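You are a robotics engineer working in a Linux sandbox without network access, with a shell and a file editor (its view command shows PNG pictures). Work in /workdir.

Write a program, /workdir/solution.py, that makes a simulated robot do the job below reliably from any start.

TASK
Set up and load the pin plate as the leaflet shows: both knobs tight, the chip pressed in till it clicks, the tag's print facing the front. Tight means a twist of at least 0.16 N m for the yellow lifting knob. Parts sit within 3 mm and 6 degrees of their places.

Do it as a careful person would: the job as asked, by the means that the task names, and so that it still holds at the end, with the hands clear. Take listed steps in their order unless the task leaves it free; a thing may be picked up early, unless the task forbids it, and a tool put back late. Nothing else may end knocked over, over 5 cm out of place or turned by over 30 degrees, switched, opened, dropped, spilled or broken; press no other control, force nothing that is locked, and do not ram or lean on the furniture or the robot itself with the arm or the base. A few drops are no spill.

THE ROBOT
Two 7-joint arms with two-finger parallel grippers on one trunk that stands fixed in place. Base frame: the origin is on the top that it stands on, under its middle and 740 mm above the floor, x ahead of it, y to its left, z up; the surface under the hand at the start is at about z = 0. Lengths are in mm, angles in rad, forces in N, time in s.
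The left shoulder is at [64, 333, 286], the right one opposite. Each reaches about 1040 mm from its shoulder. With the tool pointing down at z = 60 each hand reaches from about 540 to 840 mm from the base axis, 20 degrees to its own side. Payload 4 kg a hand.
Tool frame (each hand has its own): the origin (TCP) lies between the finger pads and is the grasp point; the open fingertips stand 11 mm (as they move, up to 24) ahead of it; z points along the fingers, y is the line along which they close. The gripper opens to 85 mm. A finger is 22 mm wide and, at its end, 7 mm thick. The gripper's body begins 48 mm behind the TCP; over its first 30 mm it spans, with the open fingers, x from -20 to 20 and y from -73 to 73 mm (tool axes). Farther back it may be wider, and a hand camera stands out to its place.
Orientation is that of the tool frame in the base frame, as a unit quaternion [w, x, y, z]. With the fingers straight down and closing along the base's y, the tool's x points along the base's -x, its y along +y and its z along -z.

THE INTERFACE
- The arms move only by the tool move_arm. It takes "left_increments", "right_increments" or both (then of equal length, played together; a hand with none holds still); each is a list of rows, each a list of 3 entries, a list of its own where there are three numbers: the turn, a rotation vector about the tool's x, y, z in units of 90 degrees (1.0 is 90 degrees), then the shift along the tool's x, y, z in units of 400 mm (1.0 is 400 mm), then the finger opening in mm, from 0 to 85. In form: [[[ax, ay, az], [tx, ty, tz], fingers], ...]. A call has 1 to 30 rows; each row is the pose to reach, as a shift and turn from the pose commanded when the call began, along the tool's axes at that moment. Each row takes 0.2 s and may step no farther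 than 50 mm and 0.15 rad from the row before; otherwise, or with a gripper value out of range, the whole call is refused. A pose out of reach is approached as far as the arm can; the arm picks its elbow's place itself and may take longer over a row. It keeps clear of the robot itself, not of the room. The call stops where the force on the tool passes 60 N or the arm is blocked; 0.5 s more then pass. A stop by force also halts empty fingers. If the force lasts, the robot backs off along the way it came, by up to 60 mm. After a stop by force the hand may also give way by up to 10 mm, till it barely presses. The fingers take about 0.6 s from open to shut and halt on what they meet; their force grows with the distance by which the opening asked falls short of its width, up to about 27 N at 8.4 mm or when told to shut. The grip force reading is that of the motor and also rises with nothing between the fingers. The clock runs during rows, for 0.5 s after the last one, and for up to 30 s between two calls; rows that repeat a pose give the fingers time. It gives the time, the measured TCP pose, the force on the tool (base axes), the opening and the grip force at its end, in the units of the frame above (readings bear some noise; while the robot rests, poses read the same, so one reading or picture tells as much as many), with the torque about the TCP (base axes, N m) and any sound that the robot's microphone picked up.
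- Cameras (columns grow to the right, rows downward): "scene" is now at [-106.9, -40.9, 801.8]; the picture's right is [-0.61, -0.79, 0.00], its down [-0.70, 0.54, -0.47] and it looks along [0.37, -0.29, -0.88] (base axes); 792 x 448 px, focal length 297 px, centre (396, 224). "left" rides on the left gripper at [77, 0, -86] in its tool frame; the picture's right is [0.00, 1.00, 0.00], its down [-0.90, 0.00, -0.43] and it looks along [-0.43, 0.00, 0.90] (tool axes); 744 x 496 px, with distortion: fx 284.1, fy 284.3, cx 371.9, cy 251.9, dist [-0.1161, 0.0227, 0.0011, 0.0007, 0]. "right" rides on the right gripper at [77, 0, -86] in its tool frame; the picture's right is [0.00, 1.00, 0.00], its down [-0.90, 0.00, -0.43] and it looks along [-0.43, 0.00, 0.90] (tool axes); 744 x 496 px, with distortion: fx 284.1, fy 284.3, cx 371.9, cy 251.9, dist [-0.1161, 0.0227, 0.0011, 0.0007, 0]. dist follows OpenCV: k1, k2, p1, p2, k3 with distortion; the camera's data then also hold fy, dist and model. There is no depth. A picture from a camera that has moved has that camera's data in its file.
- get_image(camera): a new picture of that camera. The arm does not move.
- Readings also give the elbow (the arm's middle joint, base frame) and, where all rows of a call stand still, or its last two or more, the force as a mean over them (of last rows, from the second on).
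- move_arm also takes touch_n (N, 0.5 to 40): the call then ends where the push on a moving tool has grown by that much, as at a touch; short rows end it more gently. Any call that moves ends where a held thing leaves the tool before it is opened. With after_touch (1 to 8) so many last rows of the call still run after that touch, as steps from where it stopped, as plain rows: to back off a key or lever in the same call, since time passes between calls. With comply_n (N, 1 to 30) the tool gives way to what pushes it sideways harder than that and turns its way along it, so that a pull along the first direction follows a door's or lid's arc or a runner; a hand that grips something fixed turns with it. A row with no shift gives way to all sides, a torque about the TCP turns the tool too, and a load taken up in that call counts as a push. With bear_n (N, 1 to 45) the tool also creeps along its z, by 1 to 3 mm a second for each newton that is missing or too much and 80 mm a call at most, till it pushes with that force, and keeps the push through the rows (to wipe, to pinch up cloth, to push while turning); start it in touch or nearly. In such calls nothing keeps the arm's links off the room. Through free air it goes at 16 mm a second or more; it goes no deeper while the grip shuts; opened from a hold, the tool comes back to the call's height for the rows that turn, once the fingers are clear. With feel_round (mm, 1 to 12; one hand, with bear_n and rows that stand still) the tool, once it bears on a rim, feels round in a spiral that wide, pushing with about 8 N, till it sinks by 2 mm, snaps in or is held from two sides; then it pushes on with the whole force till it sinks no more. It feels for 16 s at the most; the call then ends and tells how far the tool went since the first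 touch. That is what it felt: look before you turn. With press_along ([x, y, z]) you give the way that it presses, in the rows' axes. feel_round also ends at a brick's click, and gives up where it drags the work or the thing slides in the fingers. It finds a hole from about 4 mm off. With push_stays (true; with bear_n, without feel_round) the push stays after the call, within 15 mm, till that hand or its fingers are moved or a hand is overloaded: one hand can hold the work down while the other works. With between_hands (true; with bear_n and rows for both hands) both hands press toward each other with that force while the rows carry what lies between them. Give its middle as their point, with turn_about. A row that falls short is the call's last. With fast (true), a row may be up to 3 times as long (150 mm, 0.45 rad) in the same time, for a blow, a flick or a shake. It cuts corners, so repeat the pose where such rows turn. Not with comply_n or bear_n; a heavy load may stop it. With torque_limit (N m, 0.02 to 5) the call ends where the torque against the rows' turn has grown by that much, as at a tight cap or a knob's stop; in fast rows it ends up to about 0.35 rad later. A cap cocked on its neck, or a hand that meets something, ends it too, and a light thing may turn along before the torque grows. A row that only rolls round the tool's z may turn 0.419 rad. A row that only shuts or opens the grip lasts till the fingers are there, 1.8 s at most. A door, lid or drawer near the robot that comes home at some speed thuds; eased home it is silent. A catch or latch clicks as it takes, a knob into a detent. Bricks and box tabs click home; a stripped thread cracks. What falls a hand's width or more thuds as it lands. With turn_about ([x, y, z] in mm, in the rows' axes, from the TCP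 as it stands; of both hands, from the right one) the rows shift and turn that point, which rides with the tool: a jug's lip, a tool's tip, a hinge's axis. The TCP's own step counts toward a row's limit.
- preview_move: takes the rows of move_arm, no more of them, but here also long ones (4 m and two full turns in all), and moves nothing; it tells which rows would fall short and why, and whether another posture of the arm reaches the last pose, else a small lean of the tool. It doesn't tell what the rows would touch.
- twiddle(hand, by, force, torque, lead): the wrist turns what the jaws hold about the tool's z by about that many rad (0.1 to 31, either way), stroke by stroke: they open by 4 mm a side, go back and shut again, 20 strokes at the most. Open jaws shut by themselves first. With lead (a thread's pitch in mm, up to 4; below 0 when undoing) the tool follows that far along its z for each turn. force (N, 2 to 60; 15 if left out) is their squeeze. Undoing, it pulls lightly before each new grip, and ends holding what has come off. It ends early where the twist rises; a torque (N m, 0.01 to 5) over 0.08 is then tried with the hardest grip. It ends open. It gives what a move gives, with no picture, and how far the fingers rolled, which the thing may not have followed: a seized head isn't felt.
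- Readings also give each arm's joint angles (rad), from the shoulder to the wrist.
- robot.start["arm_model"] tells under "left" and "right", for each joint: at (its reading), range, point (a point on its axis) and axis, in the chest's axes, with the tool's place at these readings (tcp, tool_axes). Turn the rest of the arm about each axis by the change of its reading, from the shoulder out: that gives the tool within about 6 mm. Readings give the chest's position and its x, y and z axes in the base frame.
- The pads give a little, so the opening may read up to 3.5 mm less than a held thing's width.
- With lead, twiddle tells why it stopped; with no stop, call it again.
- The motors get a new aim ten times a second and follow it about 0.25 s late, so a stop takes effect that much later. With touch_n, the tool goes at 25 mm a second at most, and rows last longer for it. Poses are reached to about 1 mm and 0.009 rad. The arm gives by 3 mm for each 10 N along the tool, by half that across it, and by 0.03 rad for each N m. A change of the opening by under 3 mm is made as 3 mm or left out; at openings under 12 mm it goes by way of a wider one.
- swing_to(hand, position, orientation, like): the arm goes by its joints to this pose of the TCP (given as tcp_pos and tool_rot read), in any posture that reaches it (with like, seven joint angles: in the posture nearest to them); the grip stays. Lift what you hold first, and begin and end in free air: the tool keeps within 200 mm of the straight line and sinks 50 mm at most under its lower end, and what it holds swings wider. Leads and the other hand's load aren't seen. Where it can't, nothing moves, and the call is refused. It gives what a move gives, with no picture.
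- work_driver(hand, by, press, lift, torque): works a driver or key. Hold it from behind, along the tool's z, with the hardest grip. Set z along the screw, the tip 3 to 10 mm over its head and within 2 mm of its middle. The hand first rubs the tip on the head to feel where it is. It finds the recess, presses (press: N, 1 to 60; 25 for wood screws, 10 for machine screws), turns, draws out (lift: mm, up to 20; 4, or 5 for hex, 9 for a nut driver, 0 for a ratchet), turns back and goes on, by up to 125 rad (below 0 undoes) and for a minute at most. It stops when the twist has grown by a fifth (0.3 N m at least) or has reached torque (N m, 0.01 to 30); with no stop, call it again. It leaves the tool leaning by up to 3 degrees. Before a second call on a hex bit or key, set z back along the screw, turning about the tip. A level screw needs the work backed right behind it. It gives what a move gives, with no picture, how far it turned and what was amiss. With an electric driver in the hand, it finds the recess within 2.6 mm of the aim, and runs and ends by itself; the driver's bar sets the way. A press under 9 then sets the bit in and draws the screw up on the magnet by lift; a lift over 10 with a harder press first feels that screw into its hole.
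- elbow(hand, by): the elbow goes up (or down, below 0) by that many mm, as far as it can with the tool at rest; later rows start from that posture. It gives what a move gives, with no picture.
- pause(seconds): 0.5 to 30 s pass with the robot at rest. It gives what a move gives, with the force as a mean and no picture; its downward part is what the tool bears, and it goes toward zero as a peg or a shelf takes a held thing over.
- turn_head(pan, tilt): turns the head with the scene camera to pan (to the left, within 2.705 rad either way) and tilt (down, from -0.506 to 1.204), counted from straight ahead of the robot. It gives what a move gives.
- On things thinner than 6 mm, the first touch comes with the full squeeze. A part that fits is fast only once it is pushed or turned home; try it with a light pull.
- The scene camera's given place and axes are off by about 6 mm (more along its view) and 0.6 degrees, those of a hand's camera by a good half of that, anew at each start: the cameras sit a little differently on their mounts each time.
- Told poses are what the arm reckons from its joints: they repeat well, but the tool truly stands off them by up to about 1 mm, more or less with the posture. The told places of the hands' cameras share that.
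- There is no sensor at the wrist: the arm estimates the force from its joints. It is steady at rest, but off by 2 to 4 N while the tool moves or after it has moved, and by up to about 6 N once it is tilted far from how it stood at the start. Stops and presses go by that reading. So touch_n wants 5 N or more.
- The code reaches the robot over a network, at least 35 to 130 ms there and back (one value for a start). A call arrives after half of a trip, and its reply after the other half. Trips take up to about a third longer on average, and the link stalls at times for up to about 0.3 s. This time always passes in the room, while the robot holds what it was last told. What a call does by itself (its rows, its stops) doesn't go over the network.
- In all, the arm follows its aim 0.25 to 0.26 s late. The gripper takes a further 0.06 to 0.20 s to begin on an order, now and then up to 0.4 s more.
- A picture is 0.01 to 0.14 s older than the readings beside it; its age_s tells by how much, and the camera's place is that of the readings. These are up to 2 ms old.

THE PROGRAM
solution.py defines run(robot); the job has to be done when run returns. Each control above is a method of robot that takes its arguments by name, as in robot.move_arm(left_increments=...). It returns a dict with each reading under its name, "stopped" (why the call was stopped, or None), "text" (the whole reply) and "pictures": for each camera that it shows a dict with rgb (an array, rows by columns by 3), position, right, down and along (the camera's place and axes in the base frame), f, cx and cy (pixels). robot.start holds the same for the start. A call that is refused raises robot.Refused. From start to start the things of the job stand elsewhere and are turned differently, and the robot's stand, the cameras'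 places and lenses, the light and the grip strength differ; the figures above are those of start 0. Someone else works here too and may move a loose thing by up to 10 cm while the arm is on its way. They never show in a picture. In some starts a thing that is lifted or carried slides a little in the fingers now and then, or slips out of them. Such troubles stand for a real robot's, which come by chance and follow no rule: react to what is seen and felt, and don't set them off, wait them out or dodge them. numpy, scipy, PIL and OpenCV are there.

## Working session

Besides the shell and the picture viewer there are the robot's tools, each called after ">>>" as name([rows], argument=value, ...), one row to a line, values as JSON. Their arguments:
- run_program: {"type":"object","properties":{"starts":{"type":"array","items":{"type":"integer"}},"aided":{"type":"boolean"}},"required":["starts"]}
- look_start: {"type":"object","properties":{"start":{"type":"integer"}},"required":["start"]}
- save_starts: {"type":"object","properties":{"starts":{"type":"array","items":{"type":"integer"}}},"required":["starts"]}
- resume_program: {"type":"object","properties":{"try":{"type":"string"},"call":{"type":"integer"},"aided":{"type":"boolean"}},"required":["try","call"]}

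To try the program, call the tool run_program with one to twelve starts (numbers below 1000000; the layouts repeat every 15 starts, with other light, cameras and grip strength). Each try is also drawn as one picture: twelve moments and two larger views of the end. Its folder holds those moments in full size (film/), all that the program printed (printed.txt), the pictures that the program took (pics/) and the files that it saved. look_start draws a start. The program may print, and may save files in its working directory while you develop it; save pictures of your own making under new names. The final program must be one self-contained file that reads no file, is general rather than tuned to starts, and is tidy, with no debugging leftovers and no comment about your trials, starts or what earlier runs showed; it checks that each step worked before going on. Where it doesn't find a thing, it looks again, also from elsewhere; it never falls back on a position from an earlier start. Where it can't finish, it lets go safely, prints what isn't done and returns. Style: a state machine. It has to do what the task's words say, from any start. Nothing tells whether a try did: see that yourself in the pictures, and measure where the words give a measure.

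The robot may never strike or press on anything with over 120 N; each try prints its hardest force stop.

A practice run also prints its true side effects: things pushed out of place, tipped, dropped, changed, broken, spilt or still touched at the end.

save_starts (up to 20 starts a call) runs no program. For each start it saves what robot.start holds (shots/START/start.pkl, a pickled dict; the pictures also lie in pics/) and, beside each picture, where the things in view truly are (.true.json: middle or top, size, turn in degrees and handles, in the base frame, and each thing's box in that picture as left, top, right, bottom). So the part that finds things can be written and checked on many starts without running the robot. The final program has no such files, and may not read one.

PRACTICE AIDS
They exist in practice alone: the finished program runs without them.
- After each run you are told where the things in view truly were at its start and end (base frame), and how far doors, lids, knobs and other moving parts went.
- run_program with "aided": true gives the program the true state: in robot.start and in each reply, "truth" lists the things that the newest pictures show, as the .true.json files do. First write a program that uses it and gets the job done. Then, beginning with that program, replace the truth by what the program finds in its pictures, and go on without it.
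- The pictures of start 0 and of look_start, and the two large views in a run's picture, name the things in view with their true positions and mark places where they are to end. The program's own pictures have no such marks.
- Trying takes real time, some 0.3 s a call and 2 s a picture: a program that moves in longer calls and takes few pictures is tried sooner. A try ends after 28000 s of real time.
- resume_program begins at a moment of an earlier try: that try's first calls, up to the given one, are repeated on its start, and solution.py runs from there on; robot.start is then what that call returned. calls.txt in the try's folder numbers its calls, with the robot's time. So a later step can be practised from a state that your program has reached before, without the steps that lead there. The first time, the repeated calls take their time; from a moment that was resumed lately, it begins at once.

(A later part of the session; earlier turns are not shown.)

>>> run_program(starts=[45,63,69,120,50,55,56,57,59,47], aided=true)

```text
start 45: the program ran to its end; ended at 1283 s after 536 calls; force stops 0; side effects: none; picture: runs/042_start45/film.png
truly, at the start (base frame, mm): nest pin middle [286.0, -668.0, 25.0], turned 90.0 degrees; nest pin middle [286.0, -632.0, 25.0], turned 90.0 degrees; nest pin middle [250.0, -668.0, 25.0], turned 90.0 degrees; nest pin middle [286.0, -148.0, 25.0], turned 90.0 degrees; nest pin middle [286.0, -112.0, 25.0], turned 90.0 degrees; nest pin middle [250.0, -148.0, 25.0], turned 90.0 degrees; nest pin middle [250.0, -632.0, 25.0], turned 90.0 degrees; nest pin middle [214.0, -668.0, 25.0], turned 90.0 degrees; nest pin middle [214.0, -632.0, 25.0], turned 90.0 degrees; nest pin middle [250.0, -112.0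, 25.0], turned 90.0 degrees; nest pin middle [214.0, -148.0, 25.0], turned 90.0 degrees; nest pin middle [214.0, -112.0, 25.0], turned 90.0 degrees; brass billet middle [343.0, -739.0, 30.0], turned 109.0 degrees; aluminium billet middle [286.0, 40.0, 30.0], turned -28.0 degrees; aluminium billet middle [-38.0, -703.0, 30.0], turned 36.0 degrees; brass billet middle [344.0, -316.0, 30.0], turned 36.0 degrees
truly, at the end (base frame, mm): nest pin middle [286.0, -668.0, 25.0], turned 90.0 degrees; nest pin middle [286.0, -632.0, 25.0], turned 90.0 degrees; nest pin middle [250.0, -668.0, 25.0], turned 90.0 degrees; nest pin middle [286.0, -148.0, 25.0], turned 90.0 degrees; nest pin middle [286.0, -112.0, 25.0], turned 90.0 degrees; nest pin middle [250.0, -148.0, 25.0], turned 90.0 degrees; nest pin middle [250.0, -632.0, 25.0], turned 90.0 degrees; nest pin middle [214.0, -668.0, 25.0], turned 90.0 degrees; nest pin middle [214.0, -632.0, 25.0], turned 90.0 degrees; nest pin middle [250.0, -112.0, 25.0], turned 90.0 degrees; nest pin middle [214.0, -148.0, 25.0], turned 90.0 degrees; nest pin middle [214.0, -112.0, 25.0], turned 90.0 degrees; brass billet middle [343.0, -739.0, 30.0], turned 109.0 degrees; aluminium billet middle [286.0, 40.0, 30.0], turned -28.0 degrees; aluminium billet middle [-38.0, -703.0, 30.0], turned 36.0 degrees; brass billet middle [344.0, -316.0, 30.0], turned 36.0 degrees
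drops 2 setbacks 11 done 00000000000000000000

start 63: the program ran to its end; ended at 169 s after 82 calls; force stops 0; side effects: none; picture: runs/042_start63/film.png
truly, at the start (base frame, mm): nest pin middle [286.0, -668.0, 25.0], turned 90.0 degrees; nest pin middle [286.0, -632.0, 25.0], turned 90.0 degrees; nest pin middle [250.0, -668.0, 25.0], turned 90.0 degrees; nest pin middle [286.0, -148.0, 25.0], turned 90.0 degrees; nest pin middle [286.0, -112.0, 25.0], turned 90.0 degrees; nest pin middle [250.0, -148.0, 25.0], turned 90.0 degrees; nest pin middle [250.0, -632.0, 25.0], turned 90.0 degrees; nest pin middle [214.0, -668.0, 25.0], turned 90.0 degrees; nest pin middle [214.0, -632.0, 25.0], turned 90.0 degrees; nest pin middle [250.0, -112.0, 25.0], turned 90.0 degrees; nest pin middle [214.0, -148.0, 25.0], turned 90.0 degrees; nest pin middle [214.0, -112.0, 25.0], turned 90.0 degrees; brass billet middle [4.0, -665.0, 30.0], turned -39.0 degrees; aluminium billet middle [251.0, 5.0, 30.0], turned 170.0 degrees; aluminium billet middle [143.0, -773.0, 30.0], turned 99.0 degrees; brass billet middle [76.0, -226.0, 30.0], turned -35.0 degrees
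truly, at the end (base frame, mm): nest pin middle [286.0, -668.0, 25.0], turned 90.0 degrees; nest pin middle [286.0, -632.0, 25.0], turned 90.0 degrees; nest pin middle [250.0, -668.0, 25.0], turned 90.0 degrees; nest pin middle [286.0, -148.0, 25.0], turned 90.0 degrees; nest pin middle [286.0, -112.0, 25.0], turned 90.0 degrees; nest pin middle [250.0, -148.0, 25.0], turned 90.0 degrees; nest pin middle [250.0, -632.0, 25.0], turned 90.0 degrees; nest pin middle [214.0, -668.0, 25.0], turned 90.0 degrees; nest pin middle [214.0, -632.0, 25.0], turned 90.0 degrees; nest pin middle [250.0, -112.0, 25.0], turned 90.0 degrees; nest pin middle [214.0, -148.0, 25.0], turned 90.0 degrees; nest pin middle [214.0, -112.0, 25.0], turned 90.0 degrees; brass billet middle [4.0, -665.0, 30.0], turned -39.0 degrees; aluminium billet middle [251.0, 5.0, 30.0], turned 170.0 degrees; aluminium billet middle [143.0, -773.0, 30.0], turned 99.0 degrees; brass billet middle [76.0, -226.0, 30.0], turned -35.0 degrees
drops 1 setbacks 0 done 10000000000000000000

start 69: the program ran to its end; ended at 412 s after 183 calls; force stops 0; side effects: none; picture: runs/042_start69/film.png
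truly, at the start (base frame, mm): nest pin middle [286.0, -768.0, 25.0], turned 90.0 degrees; nest pin middle [272.0, -686.0, 6.0], turned 5.0 degrees; nest pin middle [250.0, -768.0, 25.0], turned 90.0 degrees; nest pin middle [286.0, -248.0, 25.0], turned 90.0 degrees; nest pin middle [286.0, -212.0, 25.0], turned 90.0 degrees; nest pin middle [250.0, -248.0, 25.0], turned 90.0 degrees; nest pin middle [250.0, -732.0, 25.0], turned 90.0 degrees; nest pin middle [214.0, -768.0, 25.0], turned 90.0 degrees; nest pin middle [214.0, -732.0, 25.0], turned 90.0 degrees; nest pin middle [250.0, -212.0, 25.0], turned 90.0 degrees; nest pin middle [214.0, -248.0, 25.0], turned 90.0 degrees; nest pin middle [214.0, -212.0, 25.0], turned 90.0 degrees; brass billet middle [126.0, -668.0, 30.0], turned -34.0 degrees; aluminium billet middle [179.0, -92.0, 30.0], turned -88.0 degrees; aluminium billet middle [51.0, -595.0, 30.0], turned -115.0 degrees; brass billet middle [85.0, -518.0, 30.0], turned -42.0 degrees
truly, at the end (base frame, mm): nest pin middle [286.0, -768.0, 25.0], turned 90.0 degrees; nest pin middle [286.0, -732.0, 25.0], turned 175.0 degrees; nest pin middle [250.0, -768.0, 25.0], turned 90.0 degrees; nest pin middle [286.0, -248.0, 25.0], turned 90.0 degrees; nest pin middle [286.0, -212.0, 25.0], turned 90.0 degrees; nest pin middle [250.0, -248.0, 25.0], turned 90.0 degrees; nest pin middle [250.0, -732.0, 25.0], turned 90.0 degrees; nest pin middle [214.0, -768.0, 25.0], turned 90.0 degrees; nest pin middle [214.0, -732.0, 25.0], turned 90.0 degrees; nest pin middle [250.0, -212.0, 25.0], turned 90.0 degrees; nest pin middle [214.0, -248.0, 25.0], turned 90.0 degrees; nest pin middle [214.0, -212.0, 25.0], turned 90.0 degrees; brass billet middle [126.0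, -668.0, 30.0], turned -34.0 degrees; aluminium billet middle [179.0, -92.0, 30.0], turned -88.0 degrees; aluminium billet middle [51.0, -595.0, 30.0], turned -115.0 degrees; brass billet middle [85.0, -518.0, 30.0], turned -42.0 degrees
drops 2 setbacks 2 done 10000000000000000000

start 120: the program ran to its end; ended at 359 s after 159 calls; force stops 0; side effects: none; picture: runs/042_start120/film.png
truly, at the start (base frame, mm): nest pin middle [286.0, -668.0, 25.0], turned 90.0 degrees; nest pin middle [286.0, -632.0, 25.0], turned 90.0 degrees; nest pin middle [250.0, -668.0, 25.0], turned 90.0 degrees; nest pin middle [286.0, -148.0, 25.0], turned 90.0 degrees; nest pin middle [286.0, -112.0, 25.0], turned 90.0 degrees; nest pin middle [250.0, -148.0, 25.0], turned 90.0 degrees; nest pin middle [250.0, -632.0, 25.0], turned 90.0 degrees; nest pin middle [214.0, -668.0, 25.0], turned 90.0 degrees; nest pin middle [214.0, -632.0, 25.0], turned 90.0 degrees; nest pin middle [250.0, -112.0, 25.0], turned 90.0 degrees; nest pin middle [214.0, -148.0, 25.0], turned 90.0 degrees; nest pin middle [214.0, -112.0, 25.0], turned 90.0 degrees; brass billet middle [343.0, -739.0, 30.0], turned 109.0 degrees; aluminium billet middle [286.0, 40.0, 30.0], turned -28.0 degrees; aluminium billet middle [-38.0, -703.0, 30.0], turned 36.0 degrees; brass billet middle [344.0, -316.0, 30.0], turned 36.0 degrees
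truly, at the end (base frame, mm): nest pin middle [286.0, -668.0, 25.0], turned 90.0 degrees; nest pin middle [286.0, -632.0, 25.0], turned 90.0 degrees; nest pin middle [250.0, -668.0, 25.0], turned 90.0 degrees; nest pin middle [286.0, -148.0, 25.0], turned 90.0 degrees; nest pin middle [286.0, -112.0, 25.0], turned 90.0 degrees; nest pin middle [250.0, -148.0, 25.0], turned 90.0 degrees; nest pin middle [250.0, -632.0, 25.0], turned 90.0 degrees; nest pin middle [214.0, -668.0, 25.0], turned 90.0 degrees; nest pin middle [214.0, -632.0, 25.0], turned 90.0 degrees; nest pin middle [250.0, -112.0, 25.0], turned 90.0 degrees; nest pin middle [214.0, -148.0, 25.0], turned 90.0 degrees; nest pin middle [214.0, -112.0, 25.0], turned 90.0 degrees; brass billet middle [343.0, -739.0, 30.0], turned 109.0 degrees; aluminium billet middle [286.0, 40.0, 30.0], turned -28.0 degrees; aluminium billet middle [-38.0, -703.0, 30.0], turned 36.0 degrees; brass billet middle [344.0, -316.0, 30.0], turned 36.0 degrees
drops 2 setbacks 2 done 10000000000000000000

start 50: the program ran to its end; ended at 202 s after 95 calls; force stops 0; side effects: none; picture: runs/042_start50/film.png
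truly, at the start (base frame, mm): nest pin middle [294.0, -715.0, 6.0], turned 1.0 degrees; nest pin middle [286.0, -632.0, 25.0], turned 90.0 degrees; nest pin middle [250.0, -668.0, 25.0], turned 90.0 degrees; nest pin middle [286.0, -148.0, 25.0], turned 90.0 degrees; nest pin middle [286.0, -112.0, 25.0], turned 90.0 degrees; nest pin middle [250.0, -148.0, 25.0], turned 90.0 degrees; nest pin middle [250.0, -632.0, 25.0], turned 90.0 degrees; nest pin middle [214.0, -668.0, 25.0], turned 90.0 degrees; nest pin middle [214.0, -632.0, 25.0], turned 90.0 degrees; nest pin middle [250.0, -112.0, 25.0], turned 90.0 degrees; nest pin middle [214.0, -148.0, 25.0], turned 90.0 degrees; nest pin middle [214.0, -112.0, 25.0], turned 90.0 degrees; brass billet middle [157.0, -776.0, 30.0], turned 41.0 degrees; aluminium billet middle [340.0, -293.0, 30.0], turned -179.0 degrees; aluminium billet middle [8.0, -784.0, 30.0], turned 142.0 degrees; brass billet middle [142.0, 13.0, 30.0], turned 45.0 degrees
truly, at the end (base frame, mm): nest pin middle [286.0, -668.0, 25.0], turned -93.0 degrees; nest pin middle [286.0, -632.0, 25.0], turned 90.0 degrees; nest pin middle [250.0, -668.0, 25.0], turned 90.0 degrees; nest pin middle [286.0, -148.0, 25.0], turned 90.0 degrees; nest pin middle [286.0, -112.0, 25.0], turned 90.0 degrees; nest pin middle [250.0, -148.0, 25.0], turned 90.0 degrees; nest pin middle [250.0, -632.0, 25.0], turned 90.0 degrees; nest pin middle [214.0, -668.0, 25.0], turned 90.0 degrees; nest pin middle [214.0, -632.0, 25.0], turned 90.0 degrees; nest pin middle [250.0, -112.0, 25.0], turned 90.0 degrees; nest pin middle [214.0, -148.0, 25.0], turned 90.0 degrees; nest pin middle [214.0, -112.0, 25.0], turned 90.0 degrees; brass billet middle [157.0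, -776.0, 30.0], turned 41.0 degrees; aluminium billet middle [340.0, -293.0, 30.0], turned -179.0 degrees; aluminium billet middle [8.0, -784.0, 30.0], turned 142.0 degrees; brass billet middle [142.0, 13.0, 30.0], turned 45.0 degrees
drops 1 setbacks 0 done 10000000000000000000

start 55: the program ran to its end; ended at 383 s after 161 calls; force stops 0; side effects: none; picture: runs/042_start55/film.png
truly, at the start (base frame, mm): nest pin middle [286.0, -668.0, 25.0], turned 90.0 degrees; nest pin middle [286.0, -632.0, 25.0], turned 90.0 degrees; nest pin middle [250.0, -668.0, 25.0], turned 90.0 degrees; nest pin middle [286.0, -148.0, 25.0], turned 90.0 degrees; nest pin middle [286.0, -112.0, 25.0], turned 90.0 degrees; nest pin middle [250.0, -148.0, 25.0], turned 90.0 degrees; nest pin middle [250.0, -632.0, 25.0], turned 90.0 degrees; nest pin middle [214.0, -668.0, 25.0], turned 90.0 degrees; nest pin middle [214.0, -632.0, 25.0], turned 90.0 degrees; nest pin middle [250.0, -112.0, 25.0], turned 90.0 degrees; brass billet middle [240.0, -770.0, 30.0], turned 57.0 degrees; aluminium billet middle [152.0, 74.0, 30.0], turned 45.0 degrees; aluminium billet middle [65.0, -418.0, 30.0], turned -79.0 degrees; brass billet middle [328.0, -21.0, 30.0], turned -21.0 degrees; green order tag middle [170.0, -650.0, 27.0], turned 90.0 degrees; yellow lifting knob middle [44.0, -617.0, 15.0], turned 82.0 degrees
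truly, at the end (base frame, mm): nest pin middle [286.0, -668.0, 25.0], turned 90.0 degrees; nest pin middle [286.0, -632.0, 25.0], turned 90.0 degrees; nest pin middle [250.0, -668.0, 25.0], turned 90.0 degrees; nest pin middle [286.0, -148.0, 25.0], turned 90.0 degrees; nest pin middle [286.0, -112.0, 25.0], turned 90.0 degrees; nest pin middle [250.0, -148.0, 25.0], turned 90.0 degrees; nest pin middle [250.0, -632.0, 25.0], turned 90.0 degrees; nest pin middle [214.0, -668.0, 25.0], turned 90.0 degrees; nest pin middle [214.0, -632.0, 25.0], turned 90.0 degrees; nest pin middle [250.0, -112.0, 25.0], turned 90.0 degrees; nest pin middle [214.0, -148.0, 25.0], turned 90.0 degrees; nest pin middle [214.0, -112.0, 25.0], turned 90.0 degrees; brass billet middle [240.0, -770.0, 30.0], turned 57.0 degrees; aluminium billet middle [152.0, 74.0, 30.0], turned 45.0 degrees; aluminium billet middle [65.0, -418.0, 30.0], turned -79.0 degrees; brass billet middle [328.0, -21.0, 30.0], turned -21.0 degrees
drops 2 setbacks 2 done 10000000000000000000

start 56: the program ran to its end; ended at 453 s after 196 calls; force stops 0; side effects: none; picture: runs/042_start56/film.png
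truly, at the start (base frame, mm): nest pin middle [286.0, -668.0, 25.0], turned 90.0 degrees; nest pin middle [286.0, -632.0, 25.0], turned 90.0 degrees; nest pin middle [250.0, -668.0, 25.0], turned 90.0 degrees; nest pin middle [286.0, -148.0, 25.0], turned 90.0 degrees; nest pin middle [286.0, -112.0, 25.0], turned 90.0 degrees; nest pin middle [250.0, -148.0, 25.0], turned 90.0 degrees; nest pin middle [250.0, -632.0, 25.0], turned 90.0 degrees; nest pin middle [214.0, -668.0, 25.0], turned 90.0 degrees; nest pin middle [214.0, -632.0, 25.0], turned 90.0 degrees; nest pin middle [250.0, -112.0, 25.0], turned 90.0 degrees; nest pin middle [214.0, -148.0, 25.0], turned 90.0 degrees; nest pin middle [214.0, -112.0, 25.0], turned 90.0 degrees; brass billet middle [161.0, -847.0, 30.0], turned 59.0 degrees; aluminium billet middle [298.0, 11.0, 30.0], turned 159.0 degrees; aluminium billet middle [61.0, -422.0, 30.0], turned 180.0 degrees; brass billet middle [332.0, -71.0, 30.0], turned 14.0 degrees
truly, at the end (base frame, mm): nest pin middle [286.0, -668.0, 25.0], turned 90.0 degrees; nest pin middle [286.0, -632.0, 25.0], turned 90.0 degrees; nest pin middle [250.0, -668.0, 25.0], turned 90.0 degrees; nest pin middle [286.0, -148.0, 25.0], turned 90.0 degrees; nest pin middle [286.0, -112.0, 25.0], turned 90.0 degrees; nest pin middle [250.0, -148.0, 25.0], turned 90.0 degrees; nest pin middle [250.0, -632.0, 25.0], turned 90.0 degrees; nest pin middle [214.0, -668.0, 25.0], turned 90.0 degrees; nest pin middle [214.0, -632.0, 25.0], turned 90.0 degrees; nest pin middle [250.0, -112.0, 25.0], turned 90.0 degrees; nest pin middle [214.0, -148.0, 25.0], turned 90.0 degrees; nest pin middle [214.0, -112.0, 25.0], turned 90.0 degrees; brass billet middle [161.0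, -847.0, 30.0], turned 59.0 degrees; aluminium billet middle [298.0, 11.0, 30.0], turned 159.0 degrees; aluminium billet middle [61.0, -422.0, 30.0], turned 180.0 degrees; brass billet middle [332.0, -71.0, 30.0], turned 14.0 degrees
drops 2 setbacks 2 done 10000000000000000000

start 57: the program ran to its end; ended at 390 s after 167 calls; force stops 0; side effects: none; picture: runs/042_start57/film.png
truly, at the start (base frame, mm): nest pin middle [286.0, -668.0, 25.0], turned 90.0 degrees; nest pin middle [286.0, -632.0, 25.0], turned 90.0 degrees; nest pin middle [250.0, -668.0, 25.0], turned 90.0 degrees; nest pin middle [286.0, -148.0, 25.0], turned 90.0 degrees; nest pin middle [286.0, -112.0, 25.0], turned 90.0 degrees; nest pin middle [250.0, -148.0, 25.0], turned 90.0 degrees; nest pin middle [250.0, -632.0, 25.0], turned 90.0 degrees; nest pin middle [214.0, -668.0, 25.0], turned 90.0 degrees; nest pin middle [214.0, -632.0, 25.0], turned 90.0 degrees; nest pin middle [250.0, -112.0, 25.0], turned 90.0 degrees; nest pin middle [214.0, -148.0, 25.0], turned 90.0 degrees; nest pin middle [214.0, -112.0, 25.0], turned 90.0 degrees; brass billet middle [313.0, -446.0, 30.0], turned 134.0 degrees; aluminium billet middle [19.0, -201.0, 30.0], turned 104.0 degrees; aluminium billet middle [111.0, -781.0, 30.0], turned 96.0 degrees; brass billet middle [90.0, 72.0, 30.0], turned -115.0 degrees
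truly, at the end (base frame, mm): nest pin middle [286.0, -668.0, 25.0], turned 90.0 degrees; nest pin middle [286.0, -632.0, 25.0], turned 90.0 degrees; nest pin middle [250.0, -668.0, 25.0], turned 90.0 degrees; nest pin middle [286.0, -148.0, 25.0], turned 90.0 degrees; nest pin middle [286.0, -112.0, 25.0], turned 90.0 degrees; nest pin middle [250.0, -148.0, 25.0], turned 90.0 degrees; nest pin middle [250.0, -632.0, 25.0], turned 90.0 degrees; nest pin middle [214.0, -668.0, 25.0], turned 90.0 degrees; nest pin middle [214.0, -632.0, 25.0], turned 90.0 degrees; nest pin middle [250.0, -112.0, 25.0], turned 90.0 degrees; nest pin middle [214.0, -148.0, 25.0], turned 90.0 degrees; nest pin middle [214.0, -112.0, 25.0], turned 90.0 degrees; brass billet middle [313.0, -446.0, 30.0], turned 134.0 degrees; aluminium billet middle [19.0, -201.0, 30.0], turned 104.0 degrees; aluminium billet middle [111.0, -781.0, 30.0], turned 96.0 degrees; brass billet middle [90.0, 72.0, 30.0], turned -115.0 degrees
drops 2 setbacks 2 done 10000000000000000000

start 59: the program ran to its end; ended at 414 s after 177 calls; force stops 0; side effects: none; picture: runs/042_start59/film.png
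truly, at the start (base frame, mm): nest pin middle [286.0, -668.0, 25.0], turned 90.0 degrees; nest pin middle [286.0, -632.0, 25.0], turned 90.0 degrees; nest pin middle [250.0, -668.0, 25.0], turned 90.0 degrees; nest pin middle [286.0, -148.0, 25.0], turned 90.0 degrees; nest pin middle [286.0, -112.0, 25.0], turned 90.0 degrees; nest pin middle [250.0, -148.0, 25.0], turned 90.0 degrees; nest pin middle [250.0, -632.0, 25.0], turned 90.0 degrees; nest pin middle [214.0, -668.0, 25.0], turned 90.0 degrees; nest pin middle [214.0, -632.0, 25.0], turned 90.0 degrees; nest pin middle [250.0, -112.0, 25.0], turned 90.0 degrees; nest pin middle [214.0, -148.0, 25.0], turned 90.0 degrees; nest pin middle [214.0, -112.0, 25.0], turned 90.0 degrees; brass billet middle [113.0, -749.0, 30.0], turned 77.0 degrees; aluminium billet middle [355.0, -196.0, 30.0], turned 8.0 degrees; aluminium billet middle [83.0, -565.0, 30.0], turned 160.0 degrees; brass billet middle [126.0, 37.0, 30.0], turned 121.0 degrees
truly, at the end (base frame, mm): nest pin middle [286.0, -668.0, 25.0], turned 90.0 degrees; nest pin middle [286.0, -632.0, 25.0], turned 90.0 degrees; nest pin middle [250.0, -668.0, 25.0], turned 90.0 degrees; nest pin middle [286.0, -148.0, 25.0], turned 90.0 degrees; nest pin middle [286.0, -112.0, 25.0], turned 90.0 degrees; nest pin middle [250.0, -148.0, 25.0], turned 90.0 degrees; nest pin middle [250.0, -632.0, 25.0], turned 90.0 degrees; nest pin middle [214.0, -668.0, 25.0], turned 90.0 degrees; nest pin middle [214.0, -632.0, 25.0], turned 90.0 degrees; nest pin middle [250.0, -112.0, 25.0], turned 90.0 degrees; nest pin middle [214.0, -148.0, 25.0], turned 90.0 degrees; nest pin middle [214.0, -112.0, 25.0], turned 90.0 degrees; brass billet middle [113.0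, -749.0, 30.0], turned 77.0 degrees; aluminium billet middle [355.0, -196.0, 30.0], turned 8.0 degrees; aluminium billet middle [83.0, -565.0, 30.0], turned 160.0 degrees; brass billet middle [126.0, 37.0, 30.0], turned 121.0 degrees
drops 2 setbacks 2 done 10000000000000000000

start 47: the program ran to its end; ended at 528 s after 214 calls; force stops 0; side effects: none; picture: runs/042_start47/film.png
truly, at the start (base frame, mm): nest pin middle [286.0, -668.0, 25.0], turned 90.0 degrees; nest pin middle [286.0, -632.0, 25.0], turned 90.0 degrees; nest pin middle [250.0, -668.0, 25.0], turned 90.0 degrees; nest pin middle [286.0, -148.0, 25.0], turned 90.0 degrees; nest pin middle [286.0, -112.0, 25.0], turned 90.0 degrees; nest pin middle [250.0, -148.0, 25.0], turned 90.0 degrees; nest pin middle [250.0, -632.0, 25.0], turned 90.0 degrees; nest pin middle [214.0, -668.0, 25.0], turned 90.0 degrees; nest pin middle [207.0, -594.0, 6.0], turned 5.0 degrees; nest pin middle [250.0, -112.0, 25.0], turned 90.0 degrees; nest pin middle [214.0, -148.0, 25.0], turned 90.0 degrees; nest pin middle [214.0, -112.0, 25.0], turned 90.0 degrees; brass billet middle [47.0, -774.0, 30.0], turned 32.0 degrees; aluminium billet middle [31.0, -107.0, 30.0], turned 83.0 degrees; aluminium billet middle [317.0, -537.0, 30.0], turned 56.0 degrees; brass billet middle [110.0, -203.0, 30.0], turned 72.0 degrees
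truly, at the end (base frame, mm): nest pin middle [286.0, -668.0, 25.0], turned 90.0 degrees; nest pin middle [286.0, -632.0, 25.0], turned 90.0 degrees; nest pin middle [250.0, -668.0, 25.0], turned 90.0 degrees; nest pin middle [286.0, -148.0, 25.0], turned 90.0 degrees; nest pin middle [286.0, -112.0, 25.0], turned 90.0 degrees; nest pin middle [250.0, -148.0, 25.0], turned 90.0 degrees; nest pin middle [250.0, -632.0, 25.0], turned 90.0 degrees; nest pin middle [214.0, -668.0, 25.0], turned 90.0 degrees; nest pin middle [122.0, -595.0, 21.0], turned 110.0 degrees; nest pin middle [250.0, -112.0, 25.0], turned 90.0 degrees; nest pin middle [214.0, -148.0, 25.0], turned 90.0 degrees; nest pin middle [214.0, -112.0, 25.0], turned 90.0 degrees; brass billet middle [47.0, -774.0, 30.0], turned 32.0 degrees; aluminium billet middle [31.0, -107.0, 30.0], turned 83.0 degrees; aluminium billet middle [317.0, -537.0, 30.0], turned 56.0 degrees; brass billet middle [110.0, -203.0, 30.0], turned 72.0 degrees
drops 2 setbacks 2 done 10000000000000000000
```

```bash
cd /workdir && cp dev/sol_039.py solution.py; echo "leant/press lines: $(grep -h -c -E 'leant|hardest press' runs/042*/log.txt | tr '\n' ' ')"; for s in 63 69 120 50 55 56 57 59 47; do echo "== $s"; grep -E "^(FETCH|PRINT|DRAG)" runs/042_start$s/log.txt | cut -c1-140; done; echo "== 45"; grep -E "^(FETCH|PRINT|DRAG|DROP|  TRUE)" runs/042_start45/log.txt | cut -c1-190
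```

```text
leant/press lines: 0 0 0 0 0 0 0 0 0 0 
== 63
FETCH tag [ 169.  -650.3   26.7]->[ 131.2 -512.2   30.7] right c1.8 open15 pick(l-11 h-90) place(l-11 h-90) foot[ 8. -0. 41.]
PRINT Not done: the pin at (-69, 52) on the plate.
PRINT Not done: the pin at (-35, 72) on the plate.
PRINT Not done: the pin at (-35, 32) on the plate.
PRINT Not done: the pin at (-60, -27) on the plate.
PRINT Not done: the pin at (-60, -77) on the plate.
PRINT Not done: the pin at (-17, -52) on the plate.
PRINT Not done: the pin at (32, 77) on the plate.
PRINT Not done: the pin at (32, 27) on the plate.
PRINT Not done: the pin at (23, -52) on the plate.
PRINT Not done: the pin at (75, 52) on the plate.
PRINT Not done: the pin at (57, -32) on the plate.
PRINT Not done: the pin at (57, -72) on the plate.
PRINT Not done: the knob at (-0, 130) on the plate.
PRINT Not done: the chip at (66, 128) on the plate.
PRINT Not done: the knob at (0, -130) on the plate.
PRINT Not done: the brass billet at (-46, 52) on the plate.
PRINT Not done: the aluminium billet at (-46, -52) on the plate.
PRINT Not done: the aluminium billet at (46, 52) on the plate.
PRINT Not done: the brass billet at (46, -52) on the plate.
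== 69
FETCH pin [ 272.5 -684.1    6.1]L->[ 286.3 -730.5   25.1] RELAY right c4.1 open24 pick(l34 h-85) place(l-56 h30) foot[20. -0. 39.]
FETCH tag [ 170.3 -748.6   27.1]->[ 132.2 -610.7   31.1] right c1.2 open15 pick(l0 h-90) place(l0 h-90) foot[ 0. -0. 40.]
PRINT lift: the jaws do not hold the tag as they should
FETCH tag [ 170.3 -748.6   27.1]->[ 132.2 -610.7   31.1] right c2.1 open15 pick(l-22 h-90) place(l-22 h-90) foot[14. -0. 40.]
PRINT carry: the jaws do not hold the tag as they should
FETCH tag [ 151.  -685.1   24.1]->[ 132.2 -610.7   31.1] right c7.6 open9 pick(l34 h90) place(l34 h90) foot[-19.  -0.  48.]
PRINT Not done: the pin at (-69, 52) on the plate.
PRINT Not done: the pin at (-35, 72) on the plate.
PRINT Not done: the pin at (-35, 32) on the plate.
PRINT Not done: the pin at (32, 77) on the plate.
PRINT Not done: the pin at (-60, -27) on the plate.
PRINT Not done: the pin at (32, 27) on the plate.
PRINT Not done: the pin at (75, 52) on the plate.
PRINT Not done: the pin at (-17, -52) on the plate.
PRINT Not done: the pin at (-60, -77) on the plate.
PRINT Not done: the pin at (23, -52) on the plate.
PRINT Not done: the pin at (57, -32) on the plate.
PRINT Not done: the pin at (57, -72) on the plate.
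PRINT Not done: the knob at (-0, 130) on the plate.
PRINT Not done: the chip at (66, 128) on the plate.
PRINT Not done: the knob at (0, -130) on the plate.
PRINT Not done: the brass billet at (-46, 52) on the plate.
PRINT Not done: the aluminium billet at (46, 52) on the plate.
PRINT Not done: the aluminium billet at (-46, -52) on the plate.
PRINT Not done: the brass billet at (46, -52) on the plate.
== 120
FETCH tag [ 169.  -650.2   26.5]->[ 131.1 -512.2   30.5] right c1.8 open15 pick(l-11 h-90) place(l-11 h-90) foot[ 8. -0. 41.]
PRINT carry: the jaws do not hold the tag as they should
FETCH tag [ 138.2 -540.9   43.5]->[ 131.1 -512.2   30.5] right c1.8 open15 pick(l-34 h-90) place(l-34 h-90) foot[19. -0. 38.]
PRINT lift: the jaws do not hold the tag as they should
FETCH tag [ 137.  -541.3   43.5]->[ 131.1 -512.2   30.5] right c2.4 open15 pick(l22 h90) place(l22 h90) foot[-14.  -0.  40.]
PRINT Not done: the pin at (-69, 52) on the plate.
PRINT Not done: the pin at (-35, 72) on the plate.
PRINT Not done: the pin at (-35, 32) on the plate.
PRINT Not done: the pin at (-60, -27) on the plate.
PRINT Not done: the pin at (-60, -77) on the plate.
PRINT Not done: the pin at (-17, -52) on the plate.
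PRINT Not done: the pin at (32, 77) on the plate.
PRINT Not done: the pin at (32, 27) on the plate.
PRINT Not done: the pin at (23, -52) on the plate.
PRINT Not done: the pin at (75, 52) on the plate.
PRINT Not done: the pin at (57, -32) on the plate.
PRINT Not done: the pin at (57, -72) on the plate.
PRINT Not done: the knob at (-0, 130) on the plate.
PRINT Not done: the chip at (66, 128) on the plate.
PRINT Not done: the knob at (0, -130) on the plate.
PRINT Not done: the brass billet at (-46, 52) on the plate.
PRINT Not done: the aluminium billet at (-46, -52) on the plate.
PRINT Not done: the aluminium billet at (46, 52) on the plate.
PRINT Not done: the brass billet at (46, -52) on the plate.
== 50
FETCH pin [ 294.2 -715.1    5.8]L->[ 286.2 -667.    24.8] RELAY right c3.6 open24 pick(l-34 h-89) place(l56 h165) foot[-20.  -0.  39.]
FETCH tag [ 170.2 -648.9   26.8]->[ 132.3 -510.9   30.8] right c2.6 open15 pick(l22 h90) place(l22 h90) foot[-14.  -0.  40.]
PRINT Not done: the pin at (-69, 52) on the plate.
PRINT Not done: the pin at (-35, 72) on the plate.
PRINT Not done: the pin at (-35, 32) on the plate.
PRINT Not done: the pin at (-60, -27) on the plate.
PRINT Not done: the pin at (-60, -77) on the plate.
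PRINT Not done: the pin at (-17, -52) on the plate.
PRINT Not done: the pin at (32, 77) on the plate.
PRINT Not done: the pin at (32, 27) on the plate.
PRINT Not done: the pin at (23, -52) on the plate.
PRINT Not done: the pin at (75, 52) on the plate.
PRINT Not done: the pin at (57, -32) on the plate.
PRINT Not done: the pin at (57, -72) on the plate.
PRINT Not done: the knob at (0, 130) on the plate.
PRINT Not done: the chip at (66, 128) on the plate.
PRINT Not done: the knob at (-0, -130) on the plate.
PRINT Not done: the brass billet at (-46, 52) on the plate.
PRINT Not done: the aluminium billet at (-46, -52) on the plate.
PRINT Not done: the aluminium billet at (46, 52) on the plate.
PRINT Not done: the brass billet at (46, -52) on the plate.
== 55
FETCH tag [ 168.4 -649.5   26.7]->[ 130.6 -511.4   30.7] right c1.8 open15 pick(l-11 h-90) place(l-11 h-90) foot[ 8. -0. 41.]
PRINT carry: the jaws do not hold the tag as they should
FETCH tag [ 151.8 -761.3   23.7]->[ 130.6 -511.4   30.7] right c2.4 open15 pick(l-34 h-86) place(l-34 h-90) foot[19. -0. 38.]
PRINT carry: the jaws do not hold the tag as they should
FETCH tag [ 142.5 -617.5   23.7]->[ 130.6 -511.4   30.7] right c2.5 open15 pick(l22 h92) place(l22 h90) foot[-14.  -0.  40.]
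PRINT Not done: the pin at (-69, 52) on the plate.
PRINT Not done: the pin at (-35, 72) on the plate.
PRINT Not done: the pin at (-35, 32) on the plate.
PRINT Not done: the pin at (-60, -27) on the plate.
PRINT Not done: the pin at (-60, -77) on the plate.
PRINT Not done: the pin at (-17, -52) on the plate.
PRINT Not done: the pin at (32, 77) on the plate.
PRINT Not done: the pin at (32, 27) on the plate.
PRINT Not done: the pin at (23, -52) on the plate.
PRINT Not done: the pin at (75, 52) on the plate.
PRINT Not done: the pin at (57, -32) on the plate.
PRINT Not done: the pin at (57, -72) on the plate.
PRINT Not done: the knob at (0, 130) on the plate.
PRINT Not done: the chip at (66, 128) on the plate.
PRINT Not done: the knob at (-0, -130) on the plate.
PRINT Not done: the brass billet at (-46, 52) on the plate.
PRINT Not done: the aluminium billet at (-46, -52) on the plate.
PRINT Not done: the aluminium billet at (46, 52) on the plate.
PRINT Not done: the brass billet at (46, -52) on the plate.
== 56
FETCH tag [ 169.3 -650.6   26.6]->[ 131.4 -512.5   30.6] right c1.8 open15 pick(l-11 h-90) place(l-11 h-90) foot[ 8. -0. 41.]
PRINT carry: the jaws do not hold the tag as they should
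FETCH tag [ 147.9 -691.8   23.6]->[ 131.4 -512.5   30.6] right c2.7 open15 pick(l22 h93) place(l22 h90) foot[-14.  -0.  40.]
PRINT lift: the jaws do not hold the tag as they should
FETCH tag [ 147.9 -690.2   23.6]L->[ 112.  -600.     1.1] RELAY lying right c5.3 open60 pick(l45 h2) place(l-45 h-90) foot[ 10. -24.  21.]
FETCH tag [ 111.4 -601.7    1.1]L->[ 169.3 -650.6   26.6] RELAY right c5.1 open62 pick(l-34 h-180) place(l56 h-0) foot[-26.  -0.  44.]
FETCH tag [ 169.  -650.8   26.6]->[ 131.4 -512.5   30.6] right c2.7 open15 pick(l22 h90) place(l22 h90) foot[-14.  -0.  40.]
PRINT Not done: the pin at (-69, 52) on the plate.
PRINT Not done: the pin at (-35, 72) on the plate.
PRINT Not done: the pin at (-35, 32) on the plate.
PRINT Not done: the pin at (-60, -27) on the plate.
PRINT Not done: the pin at (-60, -77) on the plate.
PRINT Not done: the pin at (-17, -52) on the plate.
PRINT Not done: the pin at (32, 77) on the plate.
PRINT Not done: the pin at (32, 27) on the plate.
PRINT Not done: the pin at (23, -52) on the plate.
PRINT Not done: the pin at (75, 52) on the plate.
PRINT Not done: the pin at (57, -32) on the plate.
PRINT Not done: the pin at (57, -72) on the plate.
PRINT Not done: the knob at (-0, 130) on the plate.
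PRINT Not done: the chip at (66, 128) on the plate.
PRINT Not done: the knob at (0, -130) on the plate.
PRINT Not done: the brass billet at (-46, 52) on the plate.
PRINT Not done: the aluminium billet at (-46, -52) on the plate.
PRINT Not done: the aluminium billet at (46, 52) on the plate.
PRINT Not done: the brass billet at (46, -52) on the plate.
== 57
FETCH tag [ 169.1 -649.6   26.8]->[ 131.2 -511.6   30.8] right c1.8 open15 pick(l-11 h-90) place(l-11 h-90) foot[ 8. -0. 41.]
PRINT carry: the jaws do not hold the tag as they should
FETCH tag [ 126.  -501.2   43.8]->[ 131.2 -511.6   30.8] right c1.8 open15 pick(l-34 h-90) place(l-34 h-90) foot[19. -0. 38.]
PRINT carry: the jaws do not hold the tag as they should
FETCH tag [ 141.3 -519.3   43.8]->[ 131.2 -511.6   30.8] right c2.4 open15 pick(l22 h89) place(l22 h90) foot[-14.  -0.  40.]
PRINT Not done: the pin at (-69, 52) on the plate.
PRINT Not done: the pin at (-35, 72) on the plate.
PRINT Not done: the pin at (-35, 32) on the plate.
PRINT Not done: the pin at (-60, -27) on the plate.
PRINT Not done: the pin at (-60, -77) on the plate.
PRINT Not done: the pin at (-17, -52) on the plate.
PRINT Not done: the pin at (32, 77) on the plate.
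PRINT Not done: the pin at (32, 27) on the plate.
PRINT Not done: the pin at (23, -52) on the plate.
PRINT Not done: the pin at (75, 52) on the plate.
PRINT Not done: the pin at (57, -32) on the plate.
PRINT Not done: the pin at (57, -72) on the plate.
PRINT Not done: the knob at (0, 130) on the plate.
PRINT Not done: the chip at (66, 128) on the plate.
PRINT Not done: the knob at (-0, -130) on the plate.
PRINT Not done: the brass billet at (-46, 52) on the plate.
PRINT Not done: the aluminium billet at (-46, -52) on the plate.
PRINT Not done: the aluminium billet at (46, 52) on the plate.
PRINT Not done: the brass billet at (46, -52) on the plate.
== 59
FETCH tag [ 169.8 -649.1   26.8]->[ 131.8 -511.1   30.8] right c1.8 open15 pick(l-11 h-90) place(l-11 h-90) foot[ 8. -0. 41.]
PRINT lift: the jaws do not hold the tag as they should
FETCH tag [ 169.8 -649.1   26.8]->[ 131.8 -511.1   30.8] right c3.0 open15 pick(l11 h90) place(l11 h90) foot[-8. -0. 41.]
PRINT lift: the jaws do not hold the tag as they should
FETCH tag [ 169.9 -648.7   34.6]L->[ 169.8 -649.1   26.8] RELAY right c7.4 open15 pick(l63 h90) place(l-11 h90) foot[-3. -0. 43.]
FETCH tag [ 170.2 -649.3   26.8]->[ 131.8 -511.1   30.8] right c3.8 open15 pick(l34 h89) place(l34 h90) foot[-19.  -0.  38.]
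PRINT Not done: the pin at (-69, 52) on the plate.
PRINT Not done: the pin at (-35, 72) on the plate.
PRINT Not done: the pin at (-35, 32) on the plate.
PRINT Not done: the pin at (-60, -27) on the plate.
PRINT Not done: the pin at (-60, -77) on the plate.
PRINT Not done: the pin at (-17, -52) on the plate.
PRINT Not done: the pin at (32, 77) on the plate.
PRINT Not done: the pin at (32, 27) on the plate.
PRINT Not done: the pin at (23, -52) on the plate.
PRINT Not done: the pin at (75, 52) on the plate.
PRINT Not done: the pin at (57, -32) on the plate.
PRINT Not done: the pin at (57, -72) on the plate.
PRINT Not done: the knob at (-0, 130) on the plate.
PRINT Not done: the chip at (66, 128) on the plate.
PRINT Not done: the knob at (0, -130) on the plate.
PRINT Not done: the brass billet at (-46, 52) on the plate.
PRINT Not done: the aluminium billet at (-46, -52) on the plate.
PRINT Not done: the aluminium billet at (46, 52) on the plate.
PRINT Not done: the brass billet at (46, -52) on the plate.
== 47
FETCH pin [ 207.9 -592.2    6.3]L->[ 122.  -594.    21.3] RELAY left c4.6 open24 pick(l45 h-85) place(l-45 h75) foot[14. -0. 43.]
FETCH tag [ 170.8 -649.    27.3]->[ 132.7 -511.    31.3] right c1.8 open15 pick(l-11 h-90) place(l-11 h-90) foot[ 8. -0. 41.]
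PRINT lift: the jaws do not hold the tag as they should
FETCH tag [ 171.  -649.1   33.5]->[ 132.7 -511.    31.3] right c2.7 open15 pick(l-39 h-90) place(l-22 h-90) foot[14. -0. 40.]
PRINT lift: the jaws do not hold the tag as they should
FETCH tag [ 170.9 -729.4   24.3]U->[ 356.  -308.     1.8] RELAY lying right c3.7 open62 pick(l45 h2) place(l-45 h-90) foot[14. -0. 16.]
FETCH tag [ 356.2 -306.9    1.8]L->[ 170.8 -649.    27.3] RELAY right c3.9 open62 pick(l56 h-91) place(l-34 h-180) foot[10. -0. 50.]
FETCH tag [ 170.5 -648.3   27.3]->[ 132.7 -511.    31.3] right c3.0 open15 pick(l11 h90) place(l11 h90) foot[-8. -0. 41.]
PRINT Not done: the pin at (-69, 52) on the plate.
PRINT Not done: the pin at (-35, 72) on the plate.
PRINT Not done: the pin at (-35, 32) on the plate.
PRINT Not done: the pin at (-60, -27) on the plate.
PRINT Not done: the pin at (-60, -77) on the plate.
PRINT Not done: the pin at (-17, -52) on the plate.
PRINT Not done: the pin at (32, 77) on the plate.
PRINT Not done: the pin at (32, 27) on the plate.
PRINT Not done: the pin at (23, -52) on the plate.
PRINT Not done: the pin at (75, 52) on the plate.
PRINT Not done: the pin at (57, -32) on the plate.
PRINT Not done: the pin at (57, -72) on the plate.
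PRINT Not done: the knob at (0, 130) on the plate.
PRINT Not done: the chip at (66, 128) on the plate.
PRINT Not done: the knob at (-0, -130) on the plate.
PRINT Not done: the brass billet at (-46, 52) on the plate.
PRINT Not done: the aluminium billet at (-46, -52) on the plate.
PRINT Not done: the aluminium billet at (46, 52) on the plate.
PRINT Not done: the brass billet at (46, -52) on the plate.
== 45
  TRUE blue data chip [106.0, -133.0, 10.0] tilt 180 yaw -167.0 found 1.1 [0. 0. 1.]
FETCH tag [ 171.2 -649.8   27.1]->[ 133.2 -511.8   31.1] right c1.8 open15 pick(l-11 h-90) place(l-11 h-90) foot[ 8. -0. 41.]
DROP 1 ('tag', 'swing') at [ 136.2 -520.8  126.8]
PRINT carry: the jaws do not hold the tag as they should
  TRUE green order tag [146.0, -666.0, 24.0] tilt 180 yaw -90.0 found 1.5 [0. 0. 1.]
  TRUE blue data chip [106.0, -133.0, 10.0] tilt 180 yaw -167.0 found 1.0 [0. 0. 1.]
FETCH tag [ 147.4 -665.7   24.1]->[ 133.2 -511.8   31.1] right c2.1 open15 pick(l-34 h-89) place(l-34 h-90) foot[19. -0. 38.]
DROP 2 ('tag', 'swing') at [ 132.6 -512.7  125.3]
PRINT carry: the jaws do not hold the tag as they should
  TRUE green order tag [137.0, -540.0, 44.0] tilt 180 yaw -90.0 found 0.7 [-0. -0. -1.]
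  TRUE blue data chip [106.0, -133.0, 10.0] tilt 180 yaw -167.0 found 0.9 [0. 0. 1.]
  TRUE leaflet [-144.0, -371.0, 133.0] tilt 0 yaw 96.0 MISSED 299.7 [0. 0. 1.]
FETCH tag [ 137.7 -539.9   44.1]U->[ 356.  -422.     1.6] RELAY lying right c4.8 open62 pick(l56 h179) place(l-34 h90) foot[13. -0. 18.]
PRINT carry: the right arm did not arrive: stopped (right hand): the held thing left the tool; the commanded pose is now the measured one
  TRUE green order tag [198.0, -482.0, 22.0] tilt 90 yaw 130.0 found 0.9 [-0.77 -0.63  0.  ]
  TRUE blue data chip [106.0, -133.0, 10.0] tilt 180 yaw -167.0 found 1.0 [0. 0. 1.]
  TRUE leaflet [-144.0, -371.0, 133.0] tilt 0 yaw 96.0 MISSED 299.7 [0. 0. 1.]
FETCH tag [ 198.7 -481.8   21.6]L->[110.  -46.    1.6] RELAY lying right c4.6 open62 pick(l56 h39) place(l56 h180) foot[ 4. -0. 41.]
FETCH tag [111.3 -46.2   1.6]L->[ 133.2 -511.8   31.1] right c5.8 open62 pick(l45 h180) place(l-45 h180) foot[20. -0. 50.]
  TRUE green order tag [132.0, -512.0, 31.0] tilt 180 yaw -90.0 found 1.5 [-0. -0. -1.]
  TRUE blue data chip [106.0, -133.0, 10.0] tilt 180 yaw -167.0 found 0.9 [0. 0. 1.]
FETCH tag [ 133.5 -511.7   31.1]U->[ 356.  -434.     1.6] RELAY lying right c5.7 open62 pick(l-56 h-0) place(l34 h-90) foot[-13.  -0.  18.]
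PRINT fetch: the jaws do not hold the tag as they should
  TRUE green order tag [130.0, -515.0, 36.0] tilt 169 yaw -89.0 found 1.4 [ 0.07  0.17 -0.98]
  TRUE blue data chip [106.0, -133.0, 10.0] tilt 180 yaw -167.0 found 1.0 [0. 0. 1.]
FETCH tag [ 131.4 -514.7   35.9]U->[ 356.  -434.     1.6] RELAY lying right c7.8 open62 pick(l40 h-180) place(l-45 h90) foot[14. -0. 16.]
PRINT fetch: the jaws do not hold the tag as they should
  TRUE green order tag [132.0, -512.0, 31.0] tilt 180 yaw -90.0 found 1.0 [-0. -0. -1.]
  TRUE blue data chip [106.0, -133.0, 10.0] tilt 180 yaw -167.0 found 1.0 [0. 0. 1.]
  TRUE leaflet [-144.0, -371.0, 133.0] tilt 0 yaw 96.0 MISSED 299.6 [0. 0. 1.]
FETCH tag [ 133.  -511.8   31.1]U->[ 356.  -434.     1.6] RELAY lying right c8.7 open62 pick(l-56 h-0) place(l34 h-90) foot[-13.  -0.  18.]
PRINT fetch: the jaws do not hold the tag as they should
  TRUE green order tag [130.0, -514.0, 35.0] tilt 171 yaw -90.0 found 1.6 [ 0.07  0.14 -0.99]
  TRUE blue data chip [106.0, -133.0, 10.0] tilt 180 yaw -167.0 found 0.9 [0. 0. 1.]
FETCH tag [ 131.6 -513.7   35.1]U->[ 356.  -434.     1.6] RELAY lying right c10.8 open62 pick(l40 h-180) place(l-45 h90) foot[14. -0. 16.]
PRINT fetch: the jaws do not hold the tag as they should
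  TRUE green order tag [132.0, -512.0, 31.0] tilt 180 yaw -90.0 MISSED 4.6 [ 0.07  0.15 -0.99]
FETCH tag [ 134.1 -511.5   35.1]U->[ 356.  -434.     1.6] RELAY lying right c11.6 open62 pick(l-51 h2) place(l34 h-90) foot[-13.  -0.  18.]
PRINT fetch: the tag is not where it was
  TRUE green order tag [132.0, -512.0, 31.0] tilt 180 yaw -90.0 found 1.5 [-0. -0. -1.]
FETCH tag [ 133.5 -511.8   31.1]U->[ 356.  -434.     1.6] RELAY lying right c14.0 open62 pick(l45 h180) place(l-45 h90) foot[14. -0. 16.]
PRINT fetch: the jaws do not hold the tag as they should
  TRUE green order tag [132.0, -512.0, 31.0] tilt 180 yaw -90.0 found 1.6 [ 0. -0. -1.]
  TRUE blue data chip [106.0, -133.0, 10.0] tilt 180 yaw -167.0 found 1.0 [0. 0. 1.]
FETCH tag [ 133.5 -511.4   31.1]U->[ 356.  -432.     1.6] RELAY lying right c14.7 open62 pick(l-56 h0) place(l34 h-90) foot[-13.  -0.  18.]
PRINT fetch: the jaws do not hold the tag as they should
  TRUE green order tag [130.0, -515.0, 36.0] tilt 170 yaw -89.0 found 1.7 [ 0.07  0.16 -0.98]
  TRUE blue data chip [106.0, -133.0, 10.0] tilt 180 yaw -167.0 found 0.9 [0. 0. 1.]
FETCH tag [ 131.6 -514.4   35.6]U->[ 356.  -434.     1.6] RELAY lying right c16.8 open62 pick(l40 h-179) place(l-45 h90) foot[14. -0. 16.]
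PRINT fetch: the jaws do not hold the tag as they should
PRINT Not done: the tag at (-68, -122) on the plate.
PRINT Not done: the pin at (-69, 52) on the plate.
PRINT Not done: the pin at (-35, 72) on the plate.
PRINT Not done: the pin at (-35, 32) on the plate.
PRINT Not done: the pin at (-60, -27) on the plate.
PRINT Not done: the pin at (-60, -77) on the plate.
PRINT Not done: the pin at (-17, -52) on the plate.
PRINT Not done: the pin at (32, 77) on the plate.
PRINT Not done: the pin at (32, 27) on the plate.
PRINT Not done: the pin at (23, -52) on the plate.
PRINT Not done: the pin at (75, 52) on the plate.
PRINT Not done: the pin at (57, -32) on the plate.
PRINT Not done: the pin at (57, -72) on the plate.
PRINT Not done: the knob at (-0, 130) on the plate.
PRINT Not done: the chip at (66, 128) on the plate.
PRINT Not done: the knob at (0, -130) on the plate.
PRINT Not done: the brass billet at (-46, 52) on the plate.
PRINT Not done: the aluminium billet at (-46, -52) on the plate.
PRINT Not done: the aluminium billet at (46, 52) on the plate.
PRINT Not done: the brass billet at (46, -52) on the plate.
```

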